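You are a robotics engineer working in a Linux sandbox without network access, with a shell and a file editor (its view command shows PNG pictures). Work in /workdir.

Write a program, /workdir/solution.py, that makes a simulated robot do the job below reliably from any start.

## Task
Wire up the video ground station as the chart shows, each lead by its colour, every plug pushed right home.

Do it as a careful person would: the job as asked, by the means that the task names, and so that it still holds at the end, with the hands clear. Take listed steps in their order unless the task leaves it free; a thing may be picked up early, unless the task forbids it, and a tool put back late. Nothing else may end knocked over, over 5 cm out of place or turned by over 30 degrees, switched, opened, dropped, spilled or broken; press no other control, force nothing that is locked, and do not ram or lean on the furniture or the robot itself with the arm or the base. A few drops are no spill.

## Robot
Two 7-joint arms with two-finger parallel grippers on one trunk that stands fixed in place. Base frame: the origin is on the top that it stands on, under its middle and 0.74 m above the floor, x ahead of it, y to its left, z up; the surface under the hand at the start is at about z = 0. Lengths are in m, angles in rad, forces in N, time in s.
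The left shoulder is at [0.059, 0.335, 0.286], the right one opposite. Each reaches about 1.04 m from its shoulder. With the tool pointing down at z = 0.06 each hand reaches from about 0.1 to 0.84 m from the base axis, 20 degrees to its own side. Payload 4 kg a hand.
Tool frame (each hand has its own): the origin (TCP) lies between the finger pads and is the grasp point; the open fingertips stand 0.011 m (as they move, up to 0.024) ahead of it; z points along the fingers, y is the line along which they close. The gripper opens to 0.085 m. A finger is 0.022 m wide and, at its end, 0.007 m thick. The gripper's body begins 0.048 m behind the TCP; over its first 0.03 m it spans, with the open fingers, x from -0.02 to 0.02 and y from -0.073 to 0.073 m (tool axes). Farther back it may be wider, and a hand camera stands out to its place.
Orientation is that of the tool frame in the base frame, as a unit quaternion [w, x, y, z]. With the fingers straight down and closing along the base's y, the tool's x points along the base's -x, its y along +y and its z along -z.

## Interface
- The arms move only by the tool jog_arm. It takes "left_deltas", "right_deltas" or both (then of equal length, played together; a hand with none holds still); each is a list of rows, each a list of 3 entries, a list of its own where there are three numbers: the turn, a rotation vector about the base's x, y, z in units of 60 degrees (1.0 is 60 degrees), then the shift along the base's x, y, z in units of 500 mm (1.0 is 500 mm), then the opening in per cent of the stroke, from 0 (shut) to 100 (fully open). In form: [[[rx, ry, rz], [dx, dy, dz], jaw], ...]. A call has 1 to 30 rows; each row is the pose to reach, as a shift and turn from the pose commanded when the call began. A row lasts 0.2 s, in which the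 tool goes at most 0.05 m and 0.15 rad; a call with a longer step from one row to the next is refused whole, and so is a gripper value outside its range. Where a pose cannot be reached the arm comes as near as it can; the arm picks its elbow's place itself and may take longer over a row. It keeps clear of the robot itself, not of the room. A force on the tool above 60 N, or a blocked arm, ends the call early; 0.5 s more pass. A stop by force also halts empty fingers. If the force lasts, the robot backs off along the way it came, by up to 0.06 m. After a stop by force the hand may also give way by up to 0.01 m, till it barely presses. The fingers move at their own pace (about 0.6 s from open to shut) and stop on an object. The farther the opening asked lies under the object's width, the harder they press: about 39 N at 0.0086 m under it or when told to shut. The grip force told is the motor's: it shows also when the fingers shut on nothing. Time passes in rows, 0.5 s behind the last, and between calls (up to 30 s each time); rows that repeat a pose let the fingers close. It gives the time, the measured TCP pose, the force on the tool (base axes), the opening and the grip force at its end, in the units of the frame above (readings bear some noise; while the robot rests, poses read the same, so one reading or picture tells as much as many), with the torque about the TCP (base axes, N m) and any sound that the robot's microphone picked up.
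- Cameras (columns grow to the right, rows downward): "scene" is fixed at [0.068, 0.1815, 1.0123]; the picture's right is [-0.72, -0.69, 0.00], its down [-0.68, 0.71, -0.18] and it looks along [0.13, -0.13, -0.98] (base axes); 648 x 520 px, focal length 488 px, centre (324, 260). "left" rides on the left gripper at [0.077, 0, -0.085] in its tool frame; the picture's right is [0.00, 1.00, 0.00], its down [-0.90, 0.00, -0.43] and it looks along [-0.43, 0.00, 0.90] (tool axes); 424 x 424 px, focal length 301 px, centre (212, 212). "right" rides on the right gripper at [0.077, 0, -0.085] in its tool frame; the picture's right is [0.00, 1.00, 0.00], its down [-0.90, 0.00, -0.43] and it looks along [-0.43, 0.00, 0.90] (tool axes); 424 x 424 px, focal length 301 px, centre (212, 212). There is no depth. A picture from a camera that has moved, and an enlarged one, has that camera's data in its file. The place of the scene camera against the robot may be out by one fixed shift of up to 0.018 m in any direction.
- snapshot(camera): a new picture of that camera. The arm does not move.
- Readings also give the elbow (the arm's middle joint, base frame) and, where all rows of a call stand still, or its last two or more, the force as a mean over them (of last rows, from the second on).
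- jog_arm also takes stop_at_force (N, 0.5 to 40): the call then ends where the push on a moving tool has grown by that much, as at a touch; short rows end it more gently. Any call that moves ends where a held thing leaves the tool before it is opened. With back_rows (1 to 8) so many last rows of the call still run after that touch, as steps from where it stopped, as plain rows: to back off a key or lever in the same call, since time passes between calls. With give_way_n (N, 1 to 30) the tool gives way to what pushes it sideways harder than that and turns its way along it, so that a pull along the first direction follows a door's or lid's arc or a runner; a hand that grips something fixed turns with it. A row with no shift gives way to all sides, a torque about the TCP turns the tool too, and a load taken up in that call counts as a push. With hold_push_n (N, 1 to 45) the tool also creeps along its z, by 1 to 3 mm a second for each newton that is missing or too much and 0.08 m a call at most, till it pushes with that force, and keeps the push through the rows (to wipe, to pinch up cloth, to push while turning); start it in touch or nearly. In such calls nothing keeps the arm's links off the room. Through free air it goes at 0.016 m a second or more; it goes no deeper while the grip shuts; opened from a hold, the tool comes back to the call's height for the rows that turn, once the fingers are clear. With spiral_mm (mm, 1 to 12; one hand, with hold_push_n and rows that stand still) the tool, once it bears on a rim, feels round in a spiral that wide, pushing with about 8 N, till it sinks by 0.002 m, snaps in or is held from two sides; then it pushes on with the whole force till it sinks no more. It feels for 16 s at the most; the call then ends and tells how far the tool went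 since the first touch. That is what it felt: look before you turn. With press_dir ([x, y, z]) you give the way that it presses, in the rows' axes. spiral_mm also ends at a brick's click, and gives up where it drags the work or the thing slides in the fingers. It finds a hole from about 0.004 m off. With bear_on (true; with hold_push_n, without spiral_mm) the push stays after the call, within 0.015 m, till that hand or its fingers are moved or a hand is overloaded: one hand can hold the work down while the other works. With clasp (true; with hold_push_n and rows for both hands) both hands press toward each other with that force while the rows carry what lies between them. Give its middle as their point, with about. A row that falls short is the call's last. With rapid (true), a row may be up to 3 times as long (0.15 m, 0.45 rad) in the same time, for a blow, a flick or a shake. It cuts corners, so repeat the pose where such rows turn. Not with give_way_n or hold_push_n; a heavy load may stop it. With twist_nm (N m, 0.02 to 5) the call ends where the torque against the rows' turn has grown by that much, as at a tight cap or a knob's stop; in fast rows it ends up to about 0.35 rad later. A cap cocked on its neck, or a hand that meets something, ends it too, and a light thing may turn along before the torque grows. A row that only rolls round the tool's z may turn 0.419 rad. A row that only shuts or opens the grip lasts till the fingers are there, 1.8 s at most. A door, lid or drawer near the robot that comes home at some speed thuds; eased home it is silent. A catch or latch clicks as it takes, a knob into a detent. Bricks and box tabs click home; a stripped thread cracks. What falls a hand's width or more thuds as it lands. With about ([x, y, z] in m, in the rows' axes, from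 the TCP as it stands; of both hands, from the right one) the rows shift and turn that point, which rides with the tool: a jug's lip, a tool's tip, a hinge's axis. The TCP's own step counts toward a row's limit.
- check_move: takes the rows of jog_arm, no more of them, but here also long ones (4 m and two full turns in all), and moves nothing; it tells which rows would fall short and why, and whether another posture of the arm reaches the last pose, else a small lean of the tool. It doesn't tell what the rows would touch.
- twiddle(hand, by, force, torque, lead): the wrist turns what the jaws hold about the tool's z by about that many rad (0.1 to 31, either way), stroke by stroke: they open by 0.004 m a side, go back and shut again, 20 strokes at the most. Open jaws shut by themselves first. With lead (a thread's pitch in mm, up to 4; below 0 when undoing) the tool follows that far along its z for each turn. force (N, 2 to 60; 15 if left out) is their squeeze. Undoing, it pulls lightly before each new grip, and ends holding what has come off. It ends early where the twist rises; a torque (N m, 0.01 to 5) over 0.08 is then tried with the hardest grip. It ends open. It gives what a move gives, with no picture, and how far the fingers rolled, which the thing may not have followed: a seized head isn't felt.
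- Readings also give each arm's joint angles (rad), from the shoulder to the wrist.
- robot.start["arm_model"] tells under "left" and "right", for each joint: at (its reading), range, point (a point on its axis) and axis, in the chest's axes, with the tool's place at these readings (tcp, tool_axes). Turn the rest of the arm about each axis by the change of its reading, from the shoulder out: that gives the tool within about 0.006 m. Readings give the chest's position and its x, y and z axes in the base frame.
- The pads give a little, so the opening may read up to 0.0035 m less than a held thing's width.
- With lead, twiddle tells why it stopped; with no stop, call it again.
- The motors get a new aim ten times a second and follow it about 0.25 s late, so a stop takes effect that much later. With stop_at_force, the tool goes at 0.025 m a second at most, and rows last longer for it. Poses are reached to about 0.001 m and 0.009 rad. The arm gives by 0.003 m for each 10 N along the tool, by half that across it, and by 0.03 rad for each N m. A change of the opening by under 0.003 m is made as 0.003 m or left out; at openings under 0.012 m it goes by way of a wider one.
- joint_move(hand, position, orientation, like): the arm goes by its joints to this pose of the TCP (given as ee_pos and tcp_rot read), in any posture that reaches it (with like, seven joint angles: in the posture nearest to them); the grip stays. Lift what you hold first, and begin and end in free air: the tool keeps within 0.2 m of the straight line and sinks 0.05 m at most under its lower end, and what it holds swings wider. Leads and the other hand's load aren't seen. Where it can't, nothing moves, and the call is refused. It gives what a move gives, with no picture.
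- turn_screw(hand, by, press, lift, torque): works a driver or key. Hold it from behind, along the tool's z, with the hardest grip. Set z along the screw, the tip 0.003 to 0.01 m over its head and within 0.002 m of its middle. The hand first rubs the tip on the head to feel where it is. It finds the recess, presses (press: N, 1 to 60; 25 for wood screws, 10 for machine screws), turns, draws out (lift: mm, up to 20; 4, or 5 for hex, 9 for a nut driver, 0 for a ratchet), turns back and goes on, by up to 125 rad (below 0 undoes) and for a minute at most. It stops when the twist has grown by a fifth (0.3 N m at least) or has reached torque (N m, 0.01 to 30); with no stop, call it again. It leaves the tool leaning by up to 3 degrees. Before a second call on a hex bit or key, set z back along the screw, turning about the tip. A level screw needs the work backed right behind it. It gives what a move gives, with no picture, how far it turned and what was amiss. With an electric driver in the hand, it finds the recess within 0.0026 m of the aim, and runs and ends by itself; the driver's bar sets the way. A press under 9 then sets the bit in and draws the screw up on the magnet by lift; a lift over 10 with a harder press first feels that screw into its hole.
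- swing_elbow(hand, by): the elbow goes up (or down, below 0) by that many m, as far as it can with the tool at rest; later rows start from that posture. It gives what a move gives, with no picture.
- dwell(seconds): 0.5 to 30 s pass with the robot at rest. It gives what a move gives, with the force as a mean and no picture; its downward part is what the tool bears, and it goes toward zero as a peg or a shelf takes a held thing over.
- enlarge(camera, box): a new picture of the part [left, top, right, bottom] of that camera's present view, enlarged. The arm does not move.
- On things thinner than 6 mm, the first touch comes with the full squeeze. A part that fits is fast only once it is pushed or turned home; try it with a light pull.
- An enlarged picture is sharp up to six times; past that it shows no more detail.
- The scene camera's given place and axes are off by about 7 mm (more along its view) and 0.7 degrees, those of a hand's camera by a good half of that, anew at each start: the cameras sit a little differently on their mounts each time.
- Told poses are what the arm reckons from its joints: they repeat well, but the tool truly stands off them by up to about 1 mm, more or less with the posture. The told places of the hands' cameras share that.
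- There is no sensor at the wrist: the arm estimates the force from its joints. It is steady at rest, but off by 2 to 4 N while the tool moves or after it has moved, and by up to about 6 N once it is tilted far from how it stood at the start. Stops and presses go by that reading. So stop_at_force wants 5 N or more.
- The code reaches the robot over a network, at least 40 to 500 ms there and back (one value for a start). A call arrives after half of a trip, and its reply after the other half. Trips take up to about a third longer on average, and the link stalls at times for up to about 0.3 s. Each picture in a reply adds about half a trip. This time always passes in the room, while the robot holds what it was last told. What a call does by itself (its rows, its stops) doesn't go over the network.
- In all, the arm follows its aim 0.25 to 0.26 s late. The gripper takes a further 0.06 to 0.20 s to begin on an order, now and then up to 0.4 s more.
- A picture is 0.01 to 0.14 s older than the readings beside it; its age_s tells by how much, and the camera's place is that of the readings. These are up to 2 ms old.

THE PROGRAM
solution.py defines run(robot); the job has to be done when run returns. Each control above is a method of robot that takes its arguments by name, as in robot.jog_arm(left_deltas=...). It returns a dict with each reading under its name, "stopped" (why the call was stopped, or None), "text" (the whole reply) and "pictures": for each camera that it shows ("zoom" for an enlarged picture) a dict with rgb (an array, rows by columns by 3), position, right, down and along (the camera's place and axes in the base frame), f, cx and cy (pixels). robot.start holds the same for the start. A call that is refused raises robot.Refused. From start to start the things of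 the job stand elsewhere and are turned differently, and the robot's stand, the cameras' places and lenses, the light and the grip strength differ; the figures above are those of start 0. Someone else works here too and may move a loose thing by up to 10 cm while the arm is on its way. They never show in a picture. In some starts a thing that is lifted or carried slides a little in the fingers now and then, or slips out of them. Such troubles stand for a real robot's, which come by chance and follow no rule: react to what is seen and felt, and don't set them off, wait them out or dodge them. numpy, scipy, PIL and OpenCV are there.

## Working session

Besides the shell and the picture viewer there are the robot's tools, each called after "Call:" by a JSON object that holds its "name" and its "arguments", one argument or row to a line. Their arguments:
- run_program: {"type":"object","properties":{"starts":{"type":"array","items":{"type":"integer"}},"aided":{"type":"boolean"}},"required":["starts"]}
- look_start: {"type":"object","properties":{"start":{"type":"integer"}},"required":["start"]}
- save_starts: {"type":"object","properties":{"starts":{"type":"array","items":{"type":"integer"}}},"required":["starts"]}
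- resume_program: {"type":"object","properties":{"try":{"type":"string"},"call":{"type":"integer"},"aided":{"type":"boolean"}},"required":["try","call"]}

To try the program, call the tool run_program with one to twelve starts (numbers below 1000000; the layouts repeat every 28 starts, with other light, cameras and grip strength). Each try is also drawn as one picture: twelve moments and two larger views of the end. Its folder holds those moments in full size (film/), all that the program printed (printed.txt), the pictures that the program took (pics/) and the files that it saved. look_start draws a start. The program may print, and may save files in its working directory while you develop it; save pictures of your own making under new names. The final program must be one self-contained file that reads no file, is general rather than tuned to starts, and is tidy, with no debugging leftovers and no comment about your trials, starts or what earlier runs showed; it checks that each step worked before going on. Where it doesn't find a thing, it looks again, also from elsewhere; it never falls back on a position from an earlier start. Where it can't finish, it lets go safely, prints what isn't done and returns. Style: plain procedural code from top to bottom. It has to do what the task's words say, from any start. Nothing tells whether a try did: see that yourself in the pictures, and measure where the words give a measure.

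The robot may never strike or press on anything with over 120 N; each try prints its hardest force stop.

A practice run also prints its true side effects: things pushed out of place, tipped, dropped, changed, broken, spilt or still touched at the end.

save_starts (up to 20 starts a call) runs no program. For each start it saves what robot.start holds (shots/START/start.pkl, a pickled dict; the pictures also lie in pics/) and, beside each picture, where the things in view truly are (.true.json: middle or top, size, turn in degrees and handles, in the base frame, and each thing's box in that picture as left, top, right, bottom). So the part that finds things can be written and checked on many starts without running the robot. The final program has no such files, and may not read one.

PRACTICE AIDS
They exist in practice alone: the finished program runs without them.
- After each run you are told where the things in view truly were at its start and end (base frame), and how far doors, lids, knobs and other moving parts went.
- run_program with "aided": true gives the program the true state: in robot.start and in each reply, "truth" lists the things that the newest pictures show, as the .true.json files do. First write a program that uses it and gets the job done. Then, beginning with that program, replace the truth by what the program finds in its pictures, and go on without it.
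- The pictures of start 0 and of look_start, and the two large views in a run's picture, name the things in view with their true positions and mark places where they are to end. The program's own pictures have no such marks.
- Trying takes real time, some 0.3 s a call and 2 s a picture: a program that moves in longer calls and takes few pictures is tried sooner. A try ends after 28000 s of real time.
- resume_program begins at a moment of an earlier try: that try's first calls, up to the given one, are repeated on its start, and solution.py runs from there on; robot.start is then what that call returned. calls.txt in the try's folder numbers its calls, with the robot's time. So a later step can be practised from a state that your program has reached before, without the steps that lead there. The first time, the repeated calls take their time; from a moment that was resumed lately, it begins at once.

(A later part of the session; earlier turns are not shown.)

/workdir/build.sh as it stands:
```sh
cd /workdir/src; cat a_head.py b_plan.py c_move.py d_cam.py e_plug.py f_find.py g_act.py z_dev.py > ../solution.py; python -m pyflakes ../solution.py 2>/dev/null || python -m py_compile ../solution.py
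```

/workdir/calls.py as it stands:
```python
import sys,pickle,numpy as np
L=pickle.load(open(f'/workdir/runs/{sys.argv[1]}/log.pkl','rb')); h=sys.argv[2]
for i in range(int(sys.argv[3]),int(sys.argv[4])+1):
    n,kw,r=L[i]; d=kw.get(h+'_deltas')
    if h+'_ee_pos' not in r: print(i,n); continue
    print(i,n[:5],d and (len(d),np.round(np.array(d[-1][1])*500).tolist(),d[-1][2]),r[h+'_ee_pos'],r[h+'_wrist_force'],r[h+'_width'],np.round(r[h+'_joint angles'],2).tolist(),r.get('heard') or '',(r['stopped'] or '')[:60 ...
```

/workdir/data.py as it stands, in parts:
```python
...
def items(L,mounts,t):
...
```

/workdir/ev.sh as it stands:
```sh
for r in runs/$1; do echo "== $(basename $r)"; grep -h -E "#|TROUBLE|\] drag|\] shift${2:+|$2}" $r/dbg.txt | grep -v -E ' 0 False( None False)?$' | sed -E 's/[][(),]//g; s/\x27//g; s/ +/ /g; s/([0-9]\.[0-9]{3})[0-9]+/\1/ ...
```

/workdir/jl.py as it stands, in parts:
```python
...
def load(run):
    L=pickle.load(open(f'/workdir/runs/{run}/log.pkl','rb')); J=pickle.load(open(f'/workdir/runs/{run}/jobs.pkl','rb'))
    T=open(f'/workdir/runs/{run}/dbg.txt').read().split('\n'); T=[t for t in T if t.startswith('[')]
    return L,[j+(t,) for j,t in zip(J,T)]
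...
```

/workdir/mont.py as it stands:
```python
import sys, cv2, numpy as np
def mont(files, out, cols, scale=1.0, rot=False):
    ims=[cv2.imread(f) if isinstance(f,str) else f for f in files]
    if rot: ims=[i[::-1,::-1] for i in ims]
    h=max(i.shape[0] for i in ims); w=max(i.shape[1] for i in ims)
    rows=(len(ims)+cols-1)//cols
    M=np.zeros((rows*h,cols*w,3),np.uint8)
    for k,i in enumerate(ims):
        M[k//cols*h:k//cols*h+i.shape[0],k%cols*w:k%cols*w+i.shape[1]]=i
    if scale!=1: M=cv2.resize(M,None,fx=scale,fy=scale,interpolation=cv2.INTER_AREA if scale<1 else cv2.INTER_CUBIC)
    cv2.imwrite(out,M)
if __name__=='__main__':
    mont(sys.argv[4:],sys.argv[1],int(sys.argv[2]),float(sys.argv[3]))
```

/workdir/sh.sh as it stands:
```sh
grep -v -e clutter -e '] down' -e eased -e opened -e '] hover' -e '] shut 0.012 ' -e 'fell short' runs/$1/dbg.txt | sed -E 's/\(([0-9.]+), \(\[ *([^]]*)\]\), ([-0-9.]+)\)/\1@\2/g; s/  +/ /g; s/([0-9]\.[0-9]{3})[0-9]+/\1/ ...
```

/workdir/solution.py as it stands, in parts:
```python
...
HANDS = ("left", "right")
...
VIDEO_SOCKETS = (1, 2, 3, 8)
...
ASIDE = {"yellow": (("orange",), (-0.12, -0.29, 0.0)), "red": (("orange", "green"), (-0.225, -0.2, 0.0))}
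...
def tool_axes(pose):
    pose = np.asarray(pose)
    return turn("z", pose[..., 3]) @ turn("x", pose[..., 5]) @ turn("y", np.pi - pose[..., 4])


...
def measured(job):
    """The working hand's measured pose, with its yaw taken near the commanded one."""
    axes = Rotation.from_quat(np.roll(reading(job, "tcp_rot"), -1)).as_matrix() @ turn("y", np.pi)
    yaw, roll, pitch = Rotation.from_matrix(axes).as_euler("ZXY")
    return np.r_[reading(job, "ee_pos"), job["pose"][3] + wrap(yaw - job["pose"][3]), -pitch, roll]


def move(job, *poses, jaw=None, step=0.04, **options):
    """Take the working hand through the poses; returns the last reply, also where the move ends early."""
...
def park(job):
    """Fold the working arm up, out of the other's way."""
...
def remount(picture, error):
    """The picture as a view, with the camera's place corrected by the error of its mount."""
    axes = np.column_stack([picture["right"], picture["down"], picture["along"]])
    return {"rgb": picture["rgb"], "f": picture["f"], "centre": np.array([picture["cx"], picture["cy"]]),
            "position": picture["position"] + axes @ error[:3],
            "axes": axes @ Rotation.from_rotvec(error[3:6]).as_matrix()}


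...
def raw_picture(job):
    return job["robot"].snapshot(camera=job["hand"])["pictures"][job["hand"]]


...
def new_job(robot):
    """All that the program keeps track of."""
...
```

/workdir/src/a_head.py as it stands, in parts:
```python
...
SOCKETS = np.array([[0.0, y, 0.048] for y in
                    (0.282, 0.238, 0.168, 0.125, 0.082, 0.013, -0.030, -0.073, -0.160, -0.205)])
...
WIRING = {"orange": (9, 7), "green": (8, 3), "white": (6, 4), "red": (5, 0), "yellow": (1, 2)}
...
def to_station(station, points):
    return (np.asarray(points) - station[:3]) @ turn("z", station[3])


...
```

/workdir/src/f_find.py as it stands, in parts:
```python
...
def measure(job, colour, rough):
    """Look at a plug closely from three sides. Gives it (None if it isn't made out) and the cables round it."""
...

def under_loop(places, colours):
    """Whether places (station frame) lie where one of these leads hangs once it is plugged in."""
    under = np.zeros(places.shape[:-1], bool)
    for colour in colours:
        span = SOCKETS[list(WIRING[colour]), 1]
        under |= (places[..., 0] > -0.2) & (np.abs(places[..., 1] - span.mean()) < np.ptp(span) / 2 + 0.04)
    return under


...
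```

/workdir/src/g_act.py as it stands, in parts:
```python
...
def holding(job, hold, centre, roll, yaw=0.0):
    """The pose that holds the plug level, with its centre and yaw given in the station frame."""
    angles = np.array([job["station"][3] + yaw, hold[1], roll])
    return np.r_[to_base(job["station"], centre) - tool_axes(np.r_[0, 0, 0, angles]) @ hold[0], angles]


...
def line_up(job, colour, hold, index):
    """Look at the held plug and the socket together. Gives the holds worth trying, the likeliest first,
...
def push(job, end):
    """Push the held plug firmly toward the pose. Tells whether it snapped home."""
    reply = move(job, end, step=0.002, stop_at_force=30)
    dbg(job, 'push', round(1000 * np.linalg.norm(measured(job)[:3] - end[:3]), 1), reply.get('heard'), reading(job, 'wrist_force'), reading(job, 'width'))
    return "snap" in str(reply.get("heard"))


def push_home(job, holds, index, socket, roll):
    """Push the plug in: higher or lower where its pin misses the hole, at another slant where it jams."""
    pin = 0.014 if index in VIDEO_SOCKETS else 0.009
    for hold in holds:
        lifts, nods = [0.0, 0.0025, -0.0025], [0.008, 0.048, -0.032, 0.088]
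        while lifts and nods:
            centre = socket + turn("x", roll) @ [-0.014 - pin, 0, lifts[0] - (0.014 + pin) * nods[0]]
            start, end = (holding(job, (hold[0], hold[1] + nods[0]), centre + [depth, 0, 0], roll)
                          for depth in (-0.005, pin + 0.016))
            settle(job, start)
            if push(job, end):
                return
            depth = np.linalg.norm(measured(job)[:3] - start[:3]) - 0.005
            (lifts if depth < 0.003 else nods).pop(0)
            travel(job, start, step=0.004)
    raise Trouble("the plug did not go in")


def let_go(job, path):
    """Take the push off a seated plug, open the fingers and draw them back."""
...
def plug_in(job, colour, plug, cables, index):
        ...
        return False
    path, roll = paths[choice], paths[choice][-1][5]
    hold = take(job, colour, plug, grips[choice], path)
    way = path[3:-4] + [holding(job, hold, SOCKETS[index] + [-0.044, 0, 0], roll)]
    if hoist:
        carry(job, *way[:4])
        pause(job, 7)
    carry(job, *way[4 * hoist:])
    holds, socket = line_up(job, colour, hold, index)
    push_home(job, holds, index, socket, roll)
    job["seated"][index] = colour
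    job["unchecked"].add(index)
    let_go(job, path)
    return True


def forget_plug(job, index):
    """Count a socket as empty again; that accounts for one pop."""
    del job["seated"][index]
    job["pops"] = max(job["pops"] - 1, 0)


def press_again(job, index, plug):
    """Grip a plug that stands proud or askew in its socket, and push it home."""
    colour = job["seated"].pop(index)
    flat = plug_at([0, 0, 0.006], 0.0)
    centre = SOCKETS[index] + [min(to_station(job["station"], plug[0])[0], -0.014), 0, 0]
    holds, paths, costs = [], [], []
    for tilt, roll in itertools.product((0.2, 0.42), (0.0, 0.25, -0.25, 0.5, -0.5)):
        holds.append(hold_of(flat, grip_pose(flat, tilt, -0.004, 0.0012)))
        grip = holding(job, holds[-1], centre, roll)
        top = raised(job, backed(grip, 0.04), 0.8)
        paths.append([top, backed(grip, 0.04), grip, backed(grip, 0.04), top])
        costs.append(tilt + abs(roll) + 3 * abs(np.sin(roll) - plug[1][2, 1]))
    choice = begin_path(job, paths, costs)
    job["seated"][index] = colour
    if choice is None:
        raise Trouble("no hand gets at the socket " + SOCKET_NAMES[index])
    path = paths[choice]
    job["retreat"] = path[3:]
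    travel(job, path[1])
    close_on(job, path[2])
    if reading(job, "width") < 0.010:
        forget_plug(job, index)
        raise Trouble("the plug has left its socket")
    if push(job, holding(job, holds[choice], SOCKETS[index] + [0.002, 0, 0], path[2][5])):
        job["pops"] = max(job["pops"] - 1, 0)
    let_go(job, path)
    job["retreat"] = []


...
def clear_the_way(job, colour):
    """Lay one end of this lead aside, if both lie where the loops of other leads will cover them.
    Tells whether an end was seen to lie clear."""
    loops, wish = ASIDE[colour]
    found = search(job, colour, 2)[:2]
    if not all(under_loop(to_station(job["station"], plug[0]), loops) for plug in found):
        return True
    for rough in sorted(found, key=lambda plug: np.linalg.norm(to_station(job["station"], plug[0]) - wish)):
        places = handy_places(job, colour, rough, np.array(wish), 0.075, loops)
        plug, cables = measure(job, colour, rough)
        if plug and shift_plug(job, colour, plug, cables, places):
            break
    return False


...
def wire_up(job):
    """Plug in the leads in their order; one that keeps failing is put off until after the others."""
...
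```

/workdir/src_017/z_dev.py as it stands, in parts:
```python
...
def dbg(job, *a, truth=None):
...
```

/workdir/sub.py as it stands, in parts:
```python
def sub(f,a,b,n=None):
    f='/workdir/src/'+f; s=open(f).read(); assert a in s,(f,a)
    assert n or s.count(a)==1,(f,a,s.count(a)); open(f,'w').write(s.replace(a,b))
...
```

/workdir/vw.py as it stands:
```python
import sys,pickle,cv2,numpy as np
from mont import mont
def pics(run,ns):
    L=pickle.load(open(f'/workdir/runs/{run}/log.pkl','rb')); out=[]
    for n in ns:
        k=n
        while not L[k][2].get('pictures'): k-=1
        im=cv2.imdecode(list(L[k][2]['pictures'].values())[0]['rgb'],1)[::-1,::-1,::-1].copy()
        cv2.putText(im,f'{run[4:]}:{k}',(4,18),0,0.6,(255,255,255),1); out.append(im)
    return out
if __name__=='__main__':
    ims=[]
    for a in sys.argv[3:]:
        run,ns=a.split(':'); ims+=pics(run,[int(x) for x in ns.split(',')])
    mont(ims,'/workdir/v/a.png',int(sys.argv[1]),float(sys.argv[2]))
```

```bash
cd /workdir && cat sim0.py | head -20; cat > inl.py <<'E'
import sys,pickle,glob,re,numpy as np
exec(open('/workdir/src/a_head.py').read())
def under(p,cols):
    u=False
    for c in cols:
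        span=SOCKETS[list(WIRING[c]),1]; u|=(p[0]>-0.2)&(abs(p[1]-span.mean())<np.ptp(span)/2+0.04)
    return u
for d in sorted(sum([glob.glob('/workdir/runs/'+p) for p in sys.argv[1:]],[])):
    J=pickle.load(open(d+'/jobs.pkl','rb')); T=[t for t in open(d+'/dbg.txt').read().split('\n') if t.startswith('[')]
    pops=[int(m) for m in re.findall(r'# (\d+) \w+ .*pop',open(d+'/dbg.txt').read())]
    last=None
    for j,t in zip(J,T):
        if j[1]=='measure': last=j[4]
        if j[1]=='plug_in' and ' False None' not in t and last is not None:
            col=t.split()[2]; s=j[2]['seated']; fin=[c for c in WIRING if all(i in s for i in WIRING[c])]
            p=to_station(j[2]['station'],last[0]); both=not any(i in s for i in WIRING[col])
            if under(p,fin) and both: print(d[-12:],j[0],col,p[:2].round(3),'hoist' if ' 600 ' in t else 'low',[q for q in pops if 0<q-j[0]<20])
E
python inl.py '018_*' '019_*' '020_*' '021_*' '017_*' '016_*' '015_*' '014_*'
```

```text
import pickle,numpy as np,time,types,sys
src=''.join(open(f'/workdir/src/{n}.py').read() for n in ('a_head','b_plan','c_move','d_cam','e_plug','f_find','g_act'))+'\ndef dbg(*a,**k): pass\n'
exec(src)
class R: pass
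r=R(); r.start=pickle.load(open('/workdir/shots/0/start.pkl','rb'))
job=new_job(r)
np.set_printoptions(precision=3,suppress=True,linewidth=160)
if __name__=='__main__':
  for h in HANDS:
    print(h,forward(job,h,home_posture(job,h)[None])[0],forward(job,h,PARKED[None])[0],forward(job,h,job['joints'][h][None])[0])
  for s in range(28):
    r.start=pickle.load(open(f'/workdir/shots/{s}/start.pkl','rb')); job=new_job(r)
    for st in ([0.34,0.0,0,0],):
        job['station']=np.array(st,float)
        now=job['joints']['left']; g=PARKED.copy(); g[6]=np.round(now[6]/2.8)*2.8
        print(s,swing_strain(job,'left',now,g[None]).round(2),end=' ')
  job['station']=np.array([0.36, 0.1, 0.0, 0.0]); job['hand']='right'; job['joints']['left']=PARKED
  for y in (0.1,-0.05,0.2):
    t=time.time(); paths = [[aim(np.array([0.41, y, 0.05]), 0.44, 0.45, 0.0, tilt)] for tilt in (0.3, 0.2, 0.1)]
    print(np.array(paths)[:,0],plan(job,paths,[0,.3,.6]),time.time()-t)
s/014_start0 263 red [-0.197 -0.176] hoist []
/014_start26 266 red [-0.107 -0.122] hoist []
/014_start26 360 yellow [-0.083 -0.131] hoist []
s/014_start4 238 red [-0.188  0.13 ] low []
s/014_start4 411 yellow [-0.094 -0.111] hoist [417]
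s/014_start7 222 red [-0.169 -0.195] hoist []
/015_start29 244 red [-0.194 -0.204] hoist []
/015_start30 446 yellow [-0.073  0.173] low []
/015_start32 485 white [-0.186  0.147] hoist []
/015_start37 274 red [-0.171 -0.218] hoist []
/015_start41 298 yellow [-0.195 -0.127] hoist []
/015_start42 225 red [-0.172 -0.18 ] hoist []
/015_start42 289 yellow [-0.099 -0.245] hoist []
/015_start48 237 white [-0.073 -0.004] low []
/015_start48 273 white [-0.079  0.035] low []
/015_start48 353 red [-0.172 -0.237] hoist []
/015_start48 556 yellow [-0.105 -0.243] hoist []
/015_start54 296 red [-0.179 -0.226] hoist []Traceback (most recent call last):
  File "/workdir/inl.py", line 9, in <module>
    J=pickle.load(open(d+'/jobs.pkl','rb')); T=[t for t in open(d+'/dbg.txt').read().split('\n') if t.startswith('[')]
                  ~~~~^^^^^^^^^^^^^^^^^^^^
FileNotFoundError: [Errno 2] No such file or directory: '/workdir/runs/016_start32/jobs.pkl'
```

```bash
cd /workdir && python inl.py '017_*' 2>&1 | tail -5;  python inl.py '018_*' '019_*' '020_*' '021_*'; grep -l pop runs/0{17,18,19,20}_*/dbg.txt; bash ev.sh '021_start308' 'push|plug_in' 130 | head -40
```

```text
/017_start75 264 red [-0.058 -0.096] hoist []
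/017_start75 699 orange [-0.099 -0.139] low []
/017_start75 928 white [-0.109 -0.194] hoist []
/017_start75 1640 yellow [-0.093 -0.236] hoist []
/017_start77 321 yellow [-0.12  -0.243] hoist []
020_start335 388 yellow [-0.097 -0.228] hoist []
020_start338 428 yellow [-0.174 -0.233] hoist []
020_start349 314 red [-0.138 -0.244] hoist []
020_start362 310 red [-0.199 -0.229] hoist []
021_start317 312 red [-0.129 -0.072] hoist [318]
021_start317 3147 green [-0.131 -0.079] hoist []
runs/017_start75/dbg.txt
== 021_start308
43 shift red 3 288 left 0.0 0.0 0.001 0.0 -0.218 -0.182
66 in orange 9 40 left 0.42 -0.004 0.001 -0.190 0.0
75 push 14.4 snap -20.1 7. 3.3 0.012
88 in orange 7 40 left 0.2 -0.004 0.001 0.383 0.0
97 push 15.1 snap -25.1 4.7 4.6 0.012
110 in green 8 40 left 0.42 -0.004 0.001 1.449 0.0
120 push 15.7 snap -22.8 9.4 3.6 0.012
136 in green 3 40 right 0.2 -0.004 0.001 1.310 0.0
145 push 16.1 snap -23.7 -5.5 7.3 0.012
162 in white 6 600 right 0.08 -0.004 0.001 -0.571 0.0 -0.116 0.049 0. 0.392 -0.276 0.135 0.031 0.169
175 push 16.1 snap -27.7 -0.3 9.5 0.012
188 in white 4 40 right 0.2 -0.004 0.001 0.529 0.0
201 push 15.1 snap -25.1 -5.5 8.4 0.012
232 in red 5 600 left 0.2 -0.004 0.001 -0.078 0.0 -0.116 0.202 0. 0.477 -0.296 0.127 0.295 1.271
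247 push 14.5 snap -23.3 2.6 2.9 0.012
263 T red no hand can get at the red lead
274 in red 0 10 right 0.42 -0.004 0.004 -1.756 0.25
287 push 20.2 None -26.3 -8.5 6.7 0.012
292 push 19.8 None -23.6 -8.9 7.3 0.012
297 push 15.3 snap -21.6 -6.6 5.6 0.012
321 in yellow 1 600 left 0.2 -0.004 0.001 -0.153 0.5 -0.116 0.172 0. 0.375 0.149 0.117 0.488 0.150
333 push 16.2 snap -2.3 -1.1 -1.7 0.012
348 in yellow 2 40 right 0.2 -0.004 0.001 -0.540 0.0
352 T yellow the fingers met something on the way down
364 shift yellow 4 240 right 0.0 0.0 0.001 0.0 -0.206 0.19 
385 in yellow 2 40 right 0.2 -0.008 0.001 -1.439 0.0
396 push 13.0 snap -18.3 -2.6 2. 0.012
 # 441 jog_arm pop | 
467 in green 3 40 False
469 shift green 4 256 False
472 drag green 4 150 right -0.143 0.087 0.236 0. -0.135 0.148 0.592
491 in green 3 20 False
493 shift green 4 16 False
496 drag green 4 436 right -0.08 0.115 -0.133 0. -0.181 0.176 -0.067
518 in green 3 10 right 0.58 -0.008 0.001 1.718 0.0
528 push 18.0 snap -29. -5.2 7.1 0.012
571 push 15.1 None -18.9 -3.4 7.2 0.012
581 push 15.7 None -1.9 0.8 1.2 0.012
592 push 15.3 None -20.6 -3.2 8.9 0.012
```

```bash
cd /workdir && cut -c1-200 src/y_data.py | head -30; ls *.py *.sh; cat sub.py; sed -n 326,332p runs/021_start317/calls.txt | cut -c1-160; diff <(sed -n '/^import pickle as _pk/,$p' runs/021_start317/solution.py) <(sed -n '/^import pickle as _pk/,$p' solution.py) | cut -c1-200
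```

```text
def survey_view(job, x, y):
    options = list(itertools.product((0.0, 0.4, -0.4), (0.0, -0.2), (0.0, 0.2, -0.2)))
    target = to_base(job["station"], [x, y, 0])
    paths = [[aim(target, 0.39, 0.13, *angles)] for angles in options]
    if begin_path(job, paths, [np.abs(angles) @ [0.4, 1, 1] for angles in options]) is None:
        return None
    return look(job)


def inspect(job, point):
    options = list(itertools.product((0.0, 0.4, -0.4), (0.0, -0.2, -0.4, 0.2), (0.0, 0.25, -0.25, 0.5, -0.5)))
    paths = [[moved(aim(point, 0.33, 0.17, *angles), turn("z", angles[0]) @ offset)
              for offset in ([0.04, 0.09, 0], [-0.07, 0, 0], [0.04, -0.09, 0])] for angles in options]
    index = begin_path(job, paths, [np.abs(angles) @ [0.4, 1, 1] for angles in options])
    if index is None:
        return None
    dbg(job, 'inspect', job['hand'], options[index])
    views = [look_closely(job, point, 0.05)]
    for pose in paths[index][1:]:
        travel(job, pose)
        views.append(look_closely(job, point, 0.05))
    return views


def run(robot):
    job = new_job(robot)
    set_up(job)
    print(job['mounts'], job['stations'])
    tr = {}
    for y in (0.3, 0.03, -0.24):
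build.sh
cal.py
cal2.py
calls.py
chart.py
chk.py
chk2.py
chk3.py
ck.py
data.py
dev.py
ed1.py
ed2.py
ed3.py
ed5.py
elb.py
ev.sh
ev1.py
ev2.py
ev3.py
ev4.py
ev5.py
final.py
final.sh
hf.py
hf2.py
ik0.py
inl.py
jl.py
lay.py
lg.py
lib0.py
lu.py
m1.py
m2.py
m3.py
mkprobe.py
mkset.py
mont.py
other.py
reach.py
reach2.py
reach3.py
reach4.py
reach5.py
reach6.py
sh.sh
sim0.py
sm.sh
snd.py
solution.py
stg.py
sub.py
t1.py
tint.py
tint2.py
tint3.py
tint4.py
tint5.py
top.py
var.py
vw.py
def sub(f,a,b,n=None):
    f='/workdir/src/'+f; s=open(f).read(); assert a in s,(f,a)
    assert n or s.count(a)==1,(f,a,s.count(a)); open(f,'w').write(s.replace(a,b))
def swap(f,a,b,new):
    s=open('/workdir/src/'+f).read(); i=s.index(a); j=s.index(b,i+1); open('/workdir/src/'+f,'w').write(s[:i]+new+s[j:])
326 615.6 s jog_arm
327 616.7 s jog_arm
328 618.0 s jog_arm
329 619.1 s jog_arm
330 622.9 s joint_move
331 623.0 s enlarge
332 623.3 s enlarge
42,76d41
< 
< def _pull(job, index, out, drop):
<     colour = job["seated"].pop(index); flat = plug_at([0, 0, 0.006], 0.0); paths, holds, costs = [], [], []
<     for tilt, roll in itertools.product((0.2, 0.42), (0.0, 0.25, -0.25, 0.5, -0.5)):
<         holds.append(hold_of(flat, grip_pose(flat, tilt, -0.004, 0.0012)))
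<         grip = holding(job, holds[-1], SOCKETS[index] + [-0.014, 0, 0], roll); top = raised(job, backed(grip, 0.04), 0.8)
<         paths.append([top, backed(grip, 0.04), grip, backed(grip, 0.04), top]); costs.append(tilt + abs(roll))
<     path = paths[begin_path(job, paths, costs)]; job["seated"][index] = colour
<     travel(job, path[1]); close_on(job, path[2])
<     move(job, moved(path[2], [-out, 0, 0]), step=0.003); move(job, job["pose"], jaw=OPEN)
<     travel(job, backed(job["pose"], 0.04)); travel(job, path[-1])
<     dbg(job, 'pulled', index, out, job['pops'])
< 
< _carry = carry
< _n = [0]
< def carry(job, *poses):
<     _n[0] += 1
<     if _n[0] in (3, 6, 10, 14) and job.get('drops') and len(poses) > 2:
<         _carry(job, *poses[:2]); move(job, job["pose"], jaw=OPEN); move(job, job["pose"], jaw=SHUT); dbg(job, 'DROPPED', job['lead'])
<         raise Trouble('forced drop')
<     _carry(job, *poses)
< 
< def _run(robot):
<     job = new_job(robot); set_up(job)
<     k = int(round(robot.start['left_ee_pos'][0] * 1e4)) % 2
<     job['drops'] = job['station'][0] > 0.42
<     wire_up(job); ASIDE.clear()
<     if not job['drops']:
<         _pull(job, 6, 0.006, False); _pull(job, 2, 0.006, False); wire_up(job)
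<         dbg(job, 'ROUND', job['seated'], job['unchecked'], job['pops'])
<         _pull(job, 3, 0.035, True); wire_up(job)
<         dbg(job, 'ROUND', job['seated'], job['unchecked'], job['pops'])
<         job['pops'] = 1; wire_up(job)
<     dbg(job, 'ROUND', job['seated'], job['unchecked'], job['pops'])
<     park(job)
```

```bash
cd /workdir && rm -rf src_021 && cp -r src src_021 && grep -n "def under_loop" -r src && grep -n "def press_again" -r src && cat > ed6.py <<'E'
from sub import *
sub('f_find.py','def under_loop(places, colours):','def under_loop(places, colours, margin=0.04):')
sub('f_find.py','np.ptp(span) / 2 + 0.04)','np.ptp(span) / 2 + margin)')
sub('g_act.py','''        plug, cables = measure(job, colour, rough)
        if plug and all(np.linalg''','''        if ends and job["setbacks"] < 4 and under_loop(to_station(job["station"], rough[0]), loops, 0.0):
            continue  # lifting the end that lies within a loop could hook that lead
        plug, cables = measure(job, colour, rough)
        if plug and all(np.linalg''')
sub('g_act.py','''def press_again(job, index, plug):
    """Grip a plug that stands proud or askew in its socket, and push it home."""''','''def press_again(job, index, plug, suspect):
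    """Grip a plug in its socket and push it home. A suspect one that doesn't snap is drawn out and put in anew."""''')
sub('g_act.py','''    path = paths[choice]
    job["retreat"] = path[3:]
''','''    path, hold, roll = paths[choice], holds[choice], paths[choice][2][5]
    job["retreat"] = path[3:]
''')
sub('g_act.py','''    if push(job, holding(job, holds[choice], SOCKETS[index] + [0.002, 0, 0], path[2][5])):
        job["pops"] = max(job["pops"] - 1, 0)
    let_go(job, path)
''','''    if push(job, holding(job, hold, SOCKETS[index] + [0.002, 0, 0], roll)):
        job["pops"] = max(job["pops"] - 1, 0)
    elif suspect:
        job["lead"], job["retreat"] = colour, []
        move(job, holding(job, hold, SOCKETS[index] + [-0.044, 0, 0], roll), step=0.004)
        forget_plug(job, index)
        push_home(job, colour, hold, index, roll)
    let_go(job, path)
''')
sub('g_act.py','''def push_home(job, holds, index, socket, roll):
    """Push the plug in: higher or lower where its pin misses the hole, at another slant where it jams."""
    pin = 0.014 if index in VIDEO_SOCKETS else 0.009
    for hold in holds:
''','''def push_home(job, colour, first_hold, index, roll):
    """Line the plug up and push it in: higher or lower where its pin misses the hole, at another slant where it jams."""
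    holds, socket = line_up(job, colour, first_hold, index)
    pin = 0.014 if index in VIDEO_SOCKETS else 0.009
    for hold in holds:
''')
sub('g_act.py','''            if push(job, end):
                return
''','''            if push(job, end):
                job["seated"][index] = colour
                return
''')
sub('g_act.py','''    holds, socket = line_up(job, colour, hold, index)
    push_home(job, holds, index, socket, roll)
    job["seated"][index] = colour
''','''    push_home(job, colour, hold, index, roll)
''')
sub('g_act.py','''            press_again(job, index, plug)
        else:
            job["unchecked"].remove(index)
''','''            press_again(job, index, plug, fault > 1)
        job["unchecked"].remove(index)
''')
E
python ed6.py && bash build.sh && sed -n '/^def inspect/,/^def attempt/p' src/g_act.py
cat > mkres.py <<'E'
"""mkres.py RUN CALL 'python lines' : dev build that restores the job state of RUN at CALL"""
import sys,pickle,base64,zlib,subprocess
run,n=sys.argv[1],int(sys.argv[2]); extra=sys.argv[3] if len(sys.argv)>3 else ''
L=pickle.load(open(f'/workdir/runs/{run}/log.pkl','rb')); J=pickle.load(open(f'/workdir/runs/{run}/jobs.pkl','rb'))
j=[x for x in J if x[0]<=n][-1]
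st={k:v for k,v in L[0][2].items() if k in('arm_model','chest position')}
blob=base64.b64encode(zlib.compress(pickle.dumps((j[2],j[3],st)))).decode()
subprocess.run(['bash','build.sh'])
open('solution.py','a').write(f'''
def _run(robot):
    import base64,zlib
    state,tables,st=_pk.loads(zlib.decompress(base64.b64decode("{blob}")))
    robot.start=dict(robot.start,**st); robot.start.update(robot.dwell(seconds=0.5))
    job=new_job(robot); job.update(state); hand=job['hand']
    for h in HANDS:
        job['hand']=h; pose=measured(job); camera=remount(raw_picture(job),job['mounts'][h])
        camera["position"] = (camera["position"] - pose[:3]) @ tool_axes(pose); camera["axes"] = tool_axes(pose).T @ camera["axes"]
        camera['table']=tables[h]; job['cameras'][h]=camera
    job['hand']=hand; job['pose']=measured(job); ASIDE.clear()
    {extra}
    wire_up(job); park(job); print(job['seated'],job['unchecked'],job['pops'])
''')
E
python mkres.py 021_start317 329 'job["seated"][5]="red"; job["pops"]=1; survey(job,SURVEY_PLACES[0])'
```

```text
src/f_find.py:143:def under_loop(places, colours):
src/g_act.py:258:def press_again(job, index, plug):
def inspect(job):
    """Check the plugs that were put in. Press again those that look wrong, and others until each pop that was heard
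    is accounted for by a plug that is gone or one that snaps home."""
    job["unchecked"] = set(job["seated"])
    for fault, index, plug in check_sockets(job):
        if np.isinf(fault) and job["pops"]:
            forget_plug(job, index)
        elif fault > 1 or job["pops"]:
            press_again(job, index, plug, fault > 1)
        job["unchecked"].remove(index)
    job["pops"] = 0


def attempt(job, step, *details):
```

Call:
{"name": "resume_program", "arguments": {
  "try": "021_start317",
  "call": 329,
  "aided": true
}}

```text
start 317: the program ran to its end; ended at 2860 s after 1241 calls; force stops 3, the hardest at 63 N; side effects: none; picture: runs/022_start317/film.png
truly, at the start (base frame, m): white power lead middle [0.218, 0.369, 0.003]; white power plug middle [0.313, 0.371, 0.006], turned -104.0 degrees; white power plug middle [0.301, 0.323, 0.006], turned -104.0 degrees; green video lead middle [0.183, 0.161, 0.002]; green video plug middle [0.293, 0.221, 0.006], turned -73.0 degrees; green video plug middle [0.307, 0.173, 0.006], turned -74.0 degrees; orange power lead middle [0.189, 0.065, 0.006]; orange power plug middle [0.293, 0.074, 0.006], turned -95.0 degrees; orange power plug middle [0.284, 0.026, 0.006], turned -100.0 degrees; red power lead middle [0.163, 0.021, 0.003]; red power plug middle [0.277, -0.018, 0.006], turned -120.0 degrees; red power plug middle [0.252, -0.061, 0.006], turned -120.0 degrees; yellow video lead middle [0.259, -0.151, 0.003]; yellow video plug middle [0.355, -0.147, 0.006], turned -102.0 degrees; yellow video plug middle [0.344, -0.195, 0.006], turned -102.0 degrees; wiring chart middle [0.586, 0.11, 0.133], turned -90.0 degrees
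truly, at the end (base frame, m): white power lead middle [0.291, 0.075, 0.023]; white power plug middle [0.376, 0.132, 0.048], turned -90.0 degrees; white power plug middle [0.376, 0.02, 0.048], turned -90.0 degrees; green video lead middle [0.283, 0.022, 0.032]; green video plug middle [0.379, 0.175, 0.048], turned -90.0 degrees; green video plug middle [0.378, -0.11, 0.048], turned 90.0 degrees; orange power lead middle [0.28, -0.089, 0.024]; orange power plug middle [0.376, -0.023, 0.047], turned -90.0 degrees; orange power plug middle [0.376, -0.155, 0.048], turned -90.0 degrees; red power lead middle [0.26, 0.205, 0.024]; red power plug middle [0.376, 0.063, 0.048], turned -90.0 degrees; red power plug middle [0.376, 0.332, 0.048], turned 90.0 degrees; yellow video lead middle [0.299, 0.239, 0.038]; yellow video plug middle [0.379, 0.218, 0.048], turned 85.0 degrees; yellow video plug middle [0.378, 0.288, 0.048], turned -90.0 degrees
Setback: the plug did not go in
Setback: stopped in row 7 (left hand): the arm was blocked; the commanded pose is now the measured one
Setback: no hand can get at the green lead
Setback: stopped in row 7 (left hand): the force on the tool passed its limit at 60 N (the readings are from after the stop); the commanded pose is now the measured one
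Setback: no hand can get at the green lead
Setback: no hand can get at the green lead
Setback: no hand can get at the green lead
Setback: stopped in row 8 (left hand): the force on the tool passed its limit at 61 N (the readings are from after the stop); the commanded pose is now the measured one
Setback: no hand can get at the green lead
Setback: no hand can get at the green lead
Setback: no hand can get at the green lead
Setback: no hand can get at the green lead
Setback: no hand can get at the green lead
Setback: no hand can get at the green lead
Setback: no hand can get at the green lead
Setback: no hand can get at the green lead
Setback: no hand can get at the green lead
Setback: no hand can get at the green lead
Setback: no hand can get at the green lead
Setback: stopped in row 8 (right hand): the force on the tool passed its limit at 63 N (the readings are from after the stop); the commanded pose is now the measured one
Setback: no hand can get at the green lead
{9: 'orange', 7: 'orange', 3: 'green', 6: 'white', 4: 'white', 5: 'red', 0: 'red', 1: 'yellow', 2: 'yellow', 8: 'green'} set() 0
real time 3096 calls 1241 troubles 21
```

```bash
cd /workdir && bash sh.sh 022_start317 | sed -n '1,60p' | cut -c1-150; bash ev.sh '022_start317' 'push' 130 | tail -42
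```

```text
[10] check 3 0.97 -0.1 0.2 ERR [0.5 0.9 0.3] yaw 0.2 pitch -0.4 (tilt 90)
[11] check 4 0.95 -0.2 -0.3 ERR [1.2 0.9 0.1] yaw -0.3 pitch -0.1 (tilt 90)
[12] check 5 0.98 -0.1 0.2 ERR [1.1 0.9 0. ] yaw 0.2 pitch -0.1 (tilt 90)
[13] check 6 0.88 -0.1 0.0 ERR [1.1 0.7 0.1] yaw 0.1 pitch -0.2 (tilt 90)
[15] check 7 1.0 0.7 0.6 ERR [0.4 0.5 1.1] yaw 0.6 pitch -0.1 (tilt 93)
[16] check 8 0.92 2.5 -7.0 ERR [-0.2 2.6 3.6] yaw 1.1 pitch -0.9 (tilt 79)
[17] check 9 0.83 -0.1 0.3 ERR [ 1.2 0.9 -0.1] yaw 0.3 pitch 0.1 (tilt 91)
[22] shut 0.012 [ -0.506 -1.196 -0.136 -15.918 3.062 -4.881] [-0.3 0.1 3.2]
[23] push 18.0 None [-26.6 7.5 11.5] 0.012
[25] line_up 0.6 [2.427 0.304 4.427] 5.3 0.81 [0.301 0.304] ERR [-8.5 3.5 5.6] yaw 8.7 pitch 1.6 (tilt 84)
[29] push 49.5 None [0.1 2.2 2.7] 0.0
[34] push 9.0 None [-15.5 5.1 6. ] 0.0
[37] push 9.0 None [-14.6 4.6 5.8] 0.0
[42] push 8.6 None [-11.8 4.1 7.5] 0.0
[47] push 6.6 None [-10.4 3.2 4.4] 0.0
[52] push 6.6 None [-12.4 5.4 6.8] 0.0
[55] push 7.1 None [-14. 5.7 4.2] 0.0
[58] push 6.8 None [-9.8 3.2 5.2] 0.0
[59] TROUBLE the plug did not go in
[63] search green 301 [0.85@-0.02 , -0.167, 0.52@-0.05 , 0.126, 0.51@-0.043, -0.149, 0.51@-0.064, -0
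[69] measure green left 0.48 (([ 0.372, -0.115, 0.01 ]), ([146.886, -1.707])) ERR [ 3.7 8.2 -21.5] yaw 159.9 pitch -1.7 (tilt 111)
[76] measure green left 0.52 (([0.345, 0.172, 0.007]), ([11.404, -0.063])) ERR [-31.5 -0.1 -40.9] yaw 11.4 pitch -0.1 (tilt 90)
[82] measure green left 0.37 (([ 0.338, -0.087, 0.009]), ([145.218, 16.858])) ERR [ 38.9 6.7 -34.1] yaw 158.2 pitch 16.9 (tilt 111)
[88] measure green left 0.42 (([ 0.327, -0.089, 0.014]), ([-20.244, -5.643])) ERR [-48.8 0.5 -23.6] yaw -7.2 pitch -5.6 (tilt 111)
[93] drag green 4 396 ('left', ([-0.08 , -0.131]), ([-0.189, 0. ]), ([-0.155, -0.154]), 0.232)
[99] shut 0.001 [ 0.116 -0.13 0.6 4.828 -2.359 3.798] [1.4 0.6 0.4]
 # 100 jog_arm None | stopped in row 7 (left hand): the arm was blocked; the commanded pose is now the measured one
[100] TROUBLE green stopped in row 7 (left hand): the arm was blocked; the commanded pose is now the measured one
[108] search green 301 [0.84@-0.019, -0.168, 0.54@-0.048, 0.126, 0.51@-0.045, -0.148, 0.5@-0.135, 0.
[114] measure green left 0.45 (([ 0.372, -0.116, 0.002]), ([-26.917, -18.053])) ERR [ 15.9 -8.5 -31.9] yaw -10.9 pitch -18.1 (tilt 96)
[121] measure green left 0.54 (([0.338, 0.172, 0.005]), ([-168.711, -0.509])) ERR [ 43.5 3.5 -42.8] yaw -168.7 pitch -0.5 (tilt 90)
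[127] measure green left 0.46 (([ 0.348, -0.084, 0.01 ]), ([-44.857, 6.985])) ERR [-34.1 -2.9 -23. ] yaw -28.9 pitch 7.0 (tilt 96)
[134] measure green left 0.44 (([0.288, 0.158, 0.006]), ([-166.823, -10.866])) ERR [25. 83. 17.1] yaw -30.8 pitch -10.9 (tilt 90)
[138] drag green 4 0 False
[138] TROUBLE green no hand can get at the green lead
[140] search green 301 [0.88@-0.02 , -0.166, 0.56@-0.048, 0.129, 0.52@-0.147, 0.101, 0.51@-0.045, -0
[146] measure green left 0.5 (([ 0.372, -0.115, 0.006]), ([-26.096, -16.897])) ERR [ 14.1 -6.5 -29.6] yaw -10.1 pitch -16.9 (tilt 96)
[153] measure green left 0.53 (([0.343, 0.181, 0.004]), ([11.711, -3.182])) ERR [-28.7 10.4 -46. ] yaw 11.7 pitch -3.2 (tilt 90)
[159] measure green left 0.48 (([0.277, 0.158, 0.016]), ([10.347, 0.473])) ERR [-32.8 -83.2 -14.9] yaw 146.3 pitch 0.5 (tilt 90)
[165] measure green left 0.49 (([ 0.349, -0.085, 0.007]), ([-46.662, 2.075])) ERR [-31.5 -3.4 -29.1] yaw -30.7 pitch 2.1 (tilt 96)
[170] drag green 4 424 ('left', ([-0.089, -0.123]), ([-0.389, 0. ]), ([-0.164, -0.147]), -0.008)
[174] shut 0.001 [ 0.253 0.283 0.1 0.533 0.772 -3.926] [-0.4 1.6 1. ]
 # 175 jog_arm None | stopped in row 7 (left hand): the force on the tool passed its limit at 60 N (the readings are from after the 
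[175] TROUBLE green stopped in row 7 (left hand): the force on the tool passed its limit at 60 N (the readings are from after the stop); the commanded
[183] search green 301 [0.76@-0.021, -0.17 , 0.56@-0.054, 0.126, 0.5@-0.133, 0.109, 0.5@-0.084, 0.12
[185] search green 301 [0.76@-0.021, -0.17 , 0.56@-0.054, 0.126, 0.55@-0.058, 0.101, 0.52@-0.139, 0.
[187] search green 301 [0.77@-0.019, -0.149, 0.76@-0.021, -0.17 , 0.56@-0.054, 0.126, 0.55@-0.058, 0
[190] search green 301 [0.77@-0.019, -0.149, 0.76@-0.021, -0.17 , 0.56@-0.054, 0.126, 0.55@-0.058, 0
[192] search green 301 [0.77@-0.019, -0.149, 0.76@-0.021, -0.17 , 0.56@-0.054, 0.126, 0.55@-0.058, 0
[194] search green 301 [0.77@-0.019, -0.149, 0.76@-0.021, -0.17 , 0.56@-0.054, 0.126, 0.55@-0.058, 0
[200] measure green left 0.39 (([ 0.339, -0.074, 0.002]), ([-28.788, 9.405])) ERR [-49.6 7.7 -34.9] yaw -3.8 pitch 9.4 (tilt 81)
[206] measure green left 0.48 (([ 0.37 , -0.118, 0.014]), ([147.706, 0.955])) ERR [ -1.7 8. -30.8] yaw 172.7 pitch 1.0 (tilt 81)
[213] measure green left 0.52 (([0.343, 0.173, 0.005]), ([-167.941, 1.95 ])) ERR [ 37.1 1.7 -44.3] yaw -167.9 pitch 2.0 (tilt 90)
[219] measure green left 0.48 (([0.333, 0.151, 0.008]), ([-175.846, 18.828])) ERR [ 25.9 -24.8 -50.1] yaw -175.8 pitch 18.8 (tilt 90)
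[223] drag green 4 0 False
[223] TROUBLE green no hand can get at the green lead
[225] search green 301 [0.74@-0.02, -0.16, 0.58@-0.05 , 0.135, 0.52@-0.144, 0.106, 0.49@-0.162, 0.09
[228] search green 301 [0.74@-0.02, -0.16, 0.59@-0.053, 0.091, 0.58@-0.05 , 0.135, 0.54@-0.146, 0.09
[233] search green 301 [0.81@-0.018, -0.141, 0.74@-0.019, -0.159, 0.59@-0.053, 0.092, 0.58@-0.05 , 0
[239] measure green right 0.53 (([ 0.373, -0.092, 0.015]), ([137.258, 12.117])) ERR [ 6.4 -9.4 -31.2] yaw 162.3 pitch 12.1 (tilt 81)
47 push 6.6 None -10.4 3.2 4.4 0.0
52 push 6.6 None -12.4 5.4 6.8 0.0
55 push 7.1 None -14. 5.7 4.2 0.0
58 push 6.8 None -9.8 3.2 5.2 0.0
59 T the plug did not go in
93 drag green 4 396 left -0.08 -0.131 -0.189 0. -0.155 -0.154 0.232
 # 100 jog_arm None | stopped in row 7 left hand: the arm was blocked; the commanded pose is now the measured one
100 T green stopped in row 7 left hand: the arm was blocked; the commanded pose is now the measured one
138 T green no hand can get at the green lead
170 drag green 4 424 left -0.089 -0.123 -0.389 0. -0.164 -0.147 -0.008
 # 175 jog_arm None | stopped in row 7 left hand: the force on the tool passed its limit at 60 N the readings are from after the 
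175 T green stopped in row 7 left hand: the force on the tool passed its limit at 60 N the readings are from after the stop; the c
223 T green no hand can get at the green lead
263 T green no hand can get at the green lead
303 T green no hand can get at the green lead
342 drag green 4 500 left -0.089 -0.112 2.753 -0.35 -0.167 -0.16 0.282
 # 347 jog_arm None | stopped in row 8 left hand: the force on the tool passed its limit at 61 N the readings are from after the 
347 T green stopped in row 8 left hand: the force on the tool passed its limit at 61 N the readings are from after the stop; the c
389 T green no hand can get at the green lead
412 push 15.4 snap -19.4 -5.8 6.4 0.012
451 push 16.4 snap 4.7 3.8 0.7 0.012
478 push 15.6 snap -21.4 -7.4 6.2 0.012
528 T green no hand can get at the green lead
579 T green no hand can get at the green lead
620 drag green 4 348 right -0.149 -0.067 -0.635 -0.35 -0.139 -0.161 1.122
670 T green no hand can get at the green lead
708 T green no hand can get at the green lead
742 T green no hand can get at the green lead
777 T green no hand can get at the green lead
816 T green no hand can get at the green lead
867 T green no hand can get at the green lead
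907 T green no hand can get at the green lead
947 T green no hand can get at the green lead
983 drag green 4 538 right -0.162 -0.093 2.956 0. -0.187 -0.049 1.822
1024 drag green 4 634 right -0.147 -0.075 2.81 0. -0.234 -0.077 1.299
 # 1029 jog_arm None | stopped in row 8 right hand: the force on the tool passed its limit at 63 N the readings are from after the
1029 T green stopped in row 8 right hand: the force on the tool passed its limit at 63 N the readings are from after the stop; the
1088 T green no hand can get at the green lead
1133 drag green 4 554 left -0.101 -0.109 0.676 0. -0.215 -0.153 0.292
1161 drag green 4 618 left -0.17 -0.096 -0.375 0. -0.061 -0.133 0.592
1184 shift green 4 384 left -0.3 -0.01 0.001 3.141 -0.106 -0.233
1222 push 15.3 snap -3. 1.8 1.7 0.012
```

View /workdir/runs/022_start317/film.png

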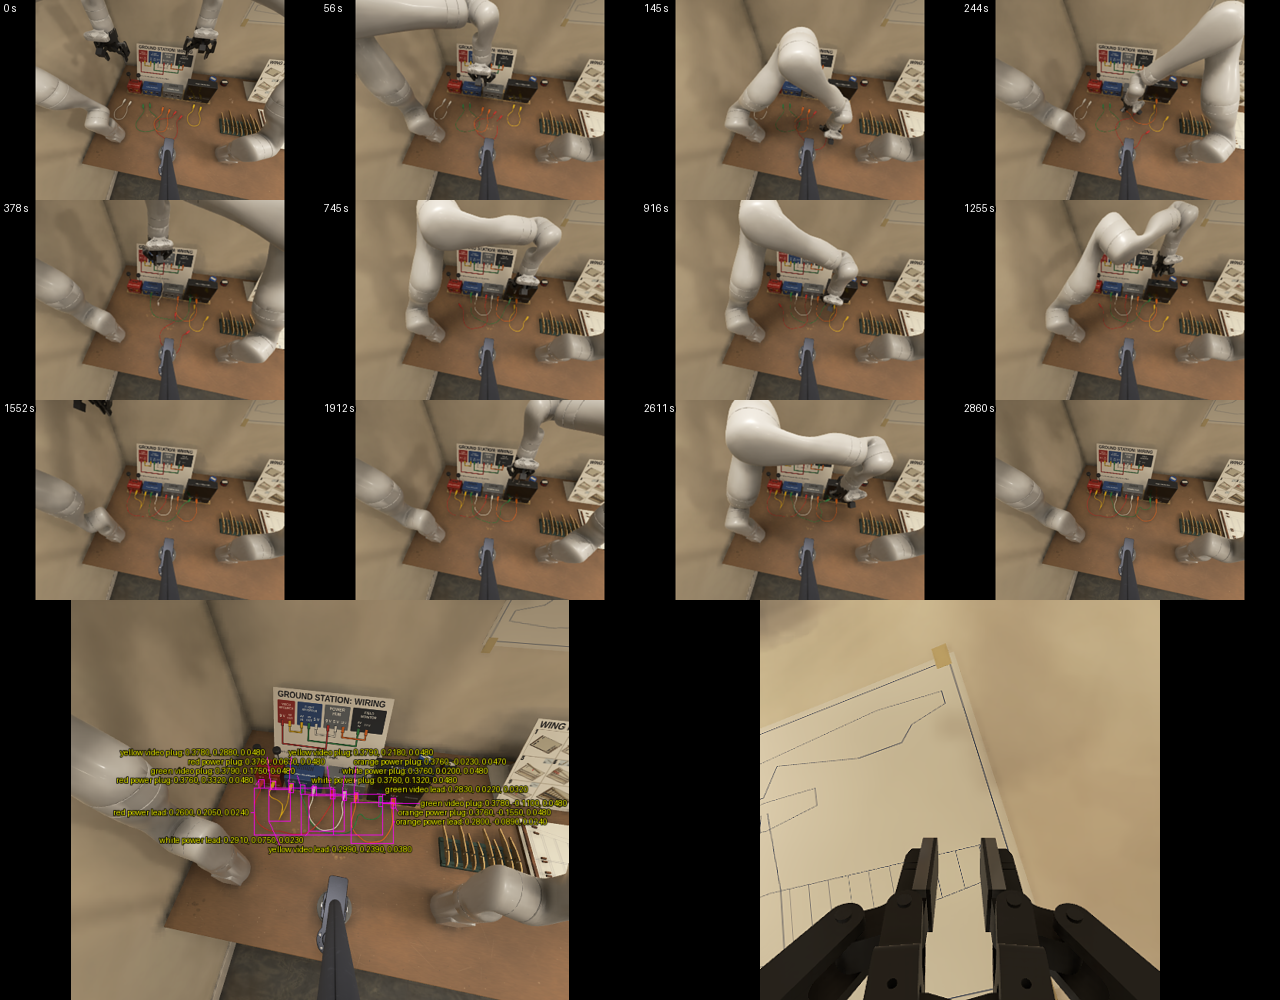

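```bash
cd /workdir && python vw.py 4 0.85 022_start317:16,25,63,65,69,108,114,239 && python calls.py 022_start317 left 22 31 | cut -c1-230; python - <<'E'
import pickle
L=pickle.load(open('/workdir/runs/022_start317/log.pkl','rb'))
for n in (16,25,63,69,108,183,239,600,900):
    k=n
    while not L[k][2].get('pictures'): k-=1
    print(k,[(t['centre'],t.get('yaw'),t.get('tilt')) for t in L[k][2]['truth'] if 'green video plug' in t['name']])
E
```

```text
22 jog_a (1, [0.0, 0.0, 0.0], 0) [0.3605, -0.1104, 0.0691] [-0.3, 0.1, 3.2] 0.0127 [1.19, 0.72, 0.0, 1.76, 0.72, 0.61, 1.37]  
23 jog_a (10, [19.0, 0.0, 0.0], 0) [0.3616, -0.1107, 0.0695] [-26.6, 7.5, 11.5] 0.0127 [1.15, 0.72, -0.03, 1.74, 0.7, 0.62, 1.43]  
24 jog_a (12, [-46.0, -0.0, 0.0], 0) [0.3516, -0.1075, 0.069] [29.8, -6.8, 4.9] 0.0125 [1.25, 0.72, 0.04, 1.79, 0.75, 0.6, 1.28]  
25 enlarge
26 jog_a (1, [11.0, 0.0, -0.0], 0) [0.3516, -0.1074, 0.069] [13.6, -1.1, 4.0] 0.0125 [1.23, 0.72, 0.02, 1.78, 0.74, 0.61, 1.3]  
27 jog_a (1, [-7.0, -2.0, 0.0], 0) [0.3516, -0.1079, 0.0693] [23.7, -2.4, 3.4] 0.012 [1.22, 0.72, 0.01, 1.77, 0.74, 0.62, 1.32]  
28 jog_a (1, [-7.0, -1.0, -0.0], 0) [0.3434, -0.1085, 0.0673] [4.5, 2.3, 2.6] 0.0 [1.23, 0.72, 0.01, 1.78, 0.74, 0.61, 1.31]  
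29 jog_a (19, [36.0, -0.0, 2.0], 0) [0.3299, -0.1107, 0.0689] [0.1, 2.2, 2.7] 0.0 [1.24, 0.71, -0.01, 1.78, 0.72, 0.63, 1.31]  stopped in row 1 (left hand): the held thing left the tool; 
30 jog_a (4, [14.0, 2.0, 0.0], 0) [0.3444, -0.1096, 0.0692] [-1.0, 0.7, 1.7] 0.0 [1.23, 0.72, -0.0, 1.77, 0.73, 0.63, 1.32]  
31 jog_a (1, [-1.0, 1.0, -2.0], 0) [0.3436, -0.1078, 0.0671] [1.4, -0.7, 1.3] 0.0 [1.28, 0.72, 0.04, 1.8, 0.78, 0.6, 1.25]  
16 [([0.379, 0.175, 0.048], -90.0, 90), ([0.377, -0.112, 0.044], -98.0, 79)]
25 [([0.379, 0.175, 0.048], -90.0, 90), ([0.377, -0.111, 0.043], -98.0, 84)]
63 [([0.379, 0.175, 0.048], -90.0, 90), ([0.376, -0.11, 0.032], -103.0, 111)]
69 [([0.379, 0.175, 0.048], -90.0, 90), ([0.376, -0.11, 0.032], -103.0, 111)]
108 [([0.379, 0.175, 0.048], -90.0, 90), ([0.373, -0.107, 0.037], -106.0, 96)]
183 [([0.379, 0.175, 0.048], -90.0, 90), ([0.373, -0.107, 0.044], -115.0, 81)]
239 [([0.379, 0.175, 0.048], -90.0, 90), ([0.373, -0.107, 0.044], -115.0, 81)]
600 [([0.379, 0.175, 0.048], -90.0, 90), ([0.373, -0.104, 0.047], -130.0, 74)]
899 [([0.379, 0.175, 0.048], -89.0, 90), ([0.373, -0.104, 0.045], -124.0, 78)]
```

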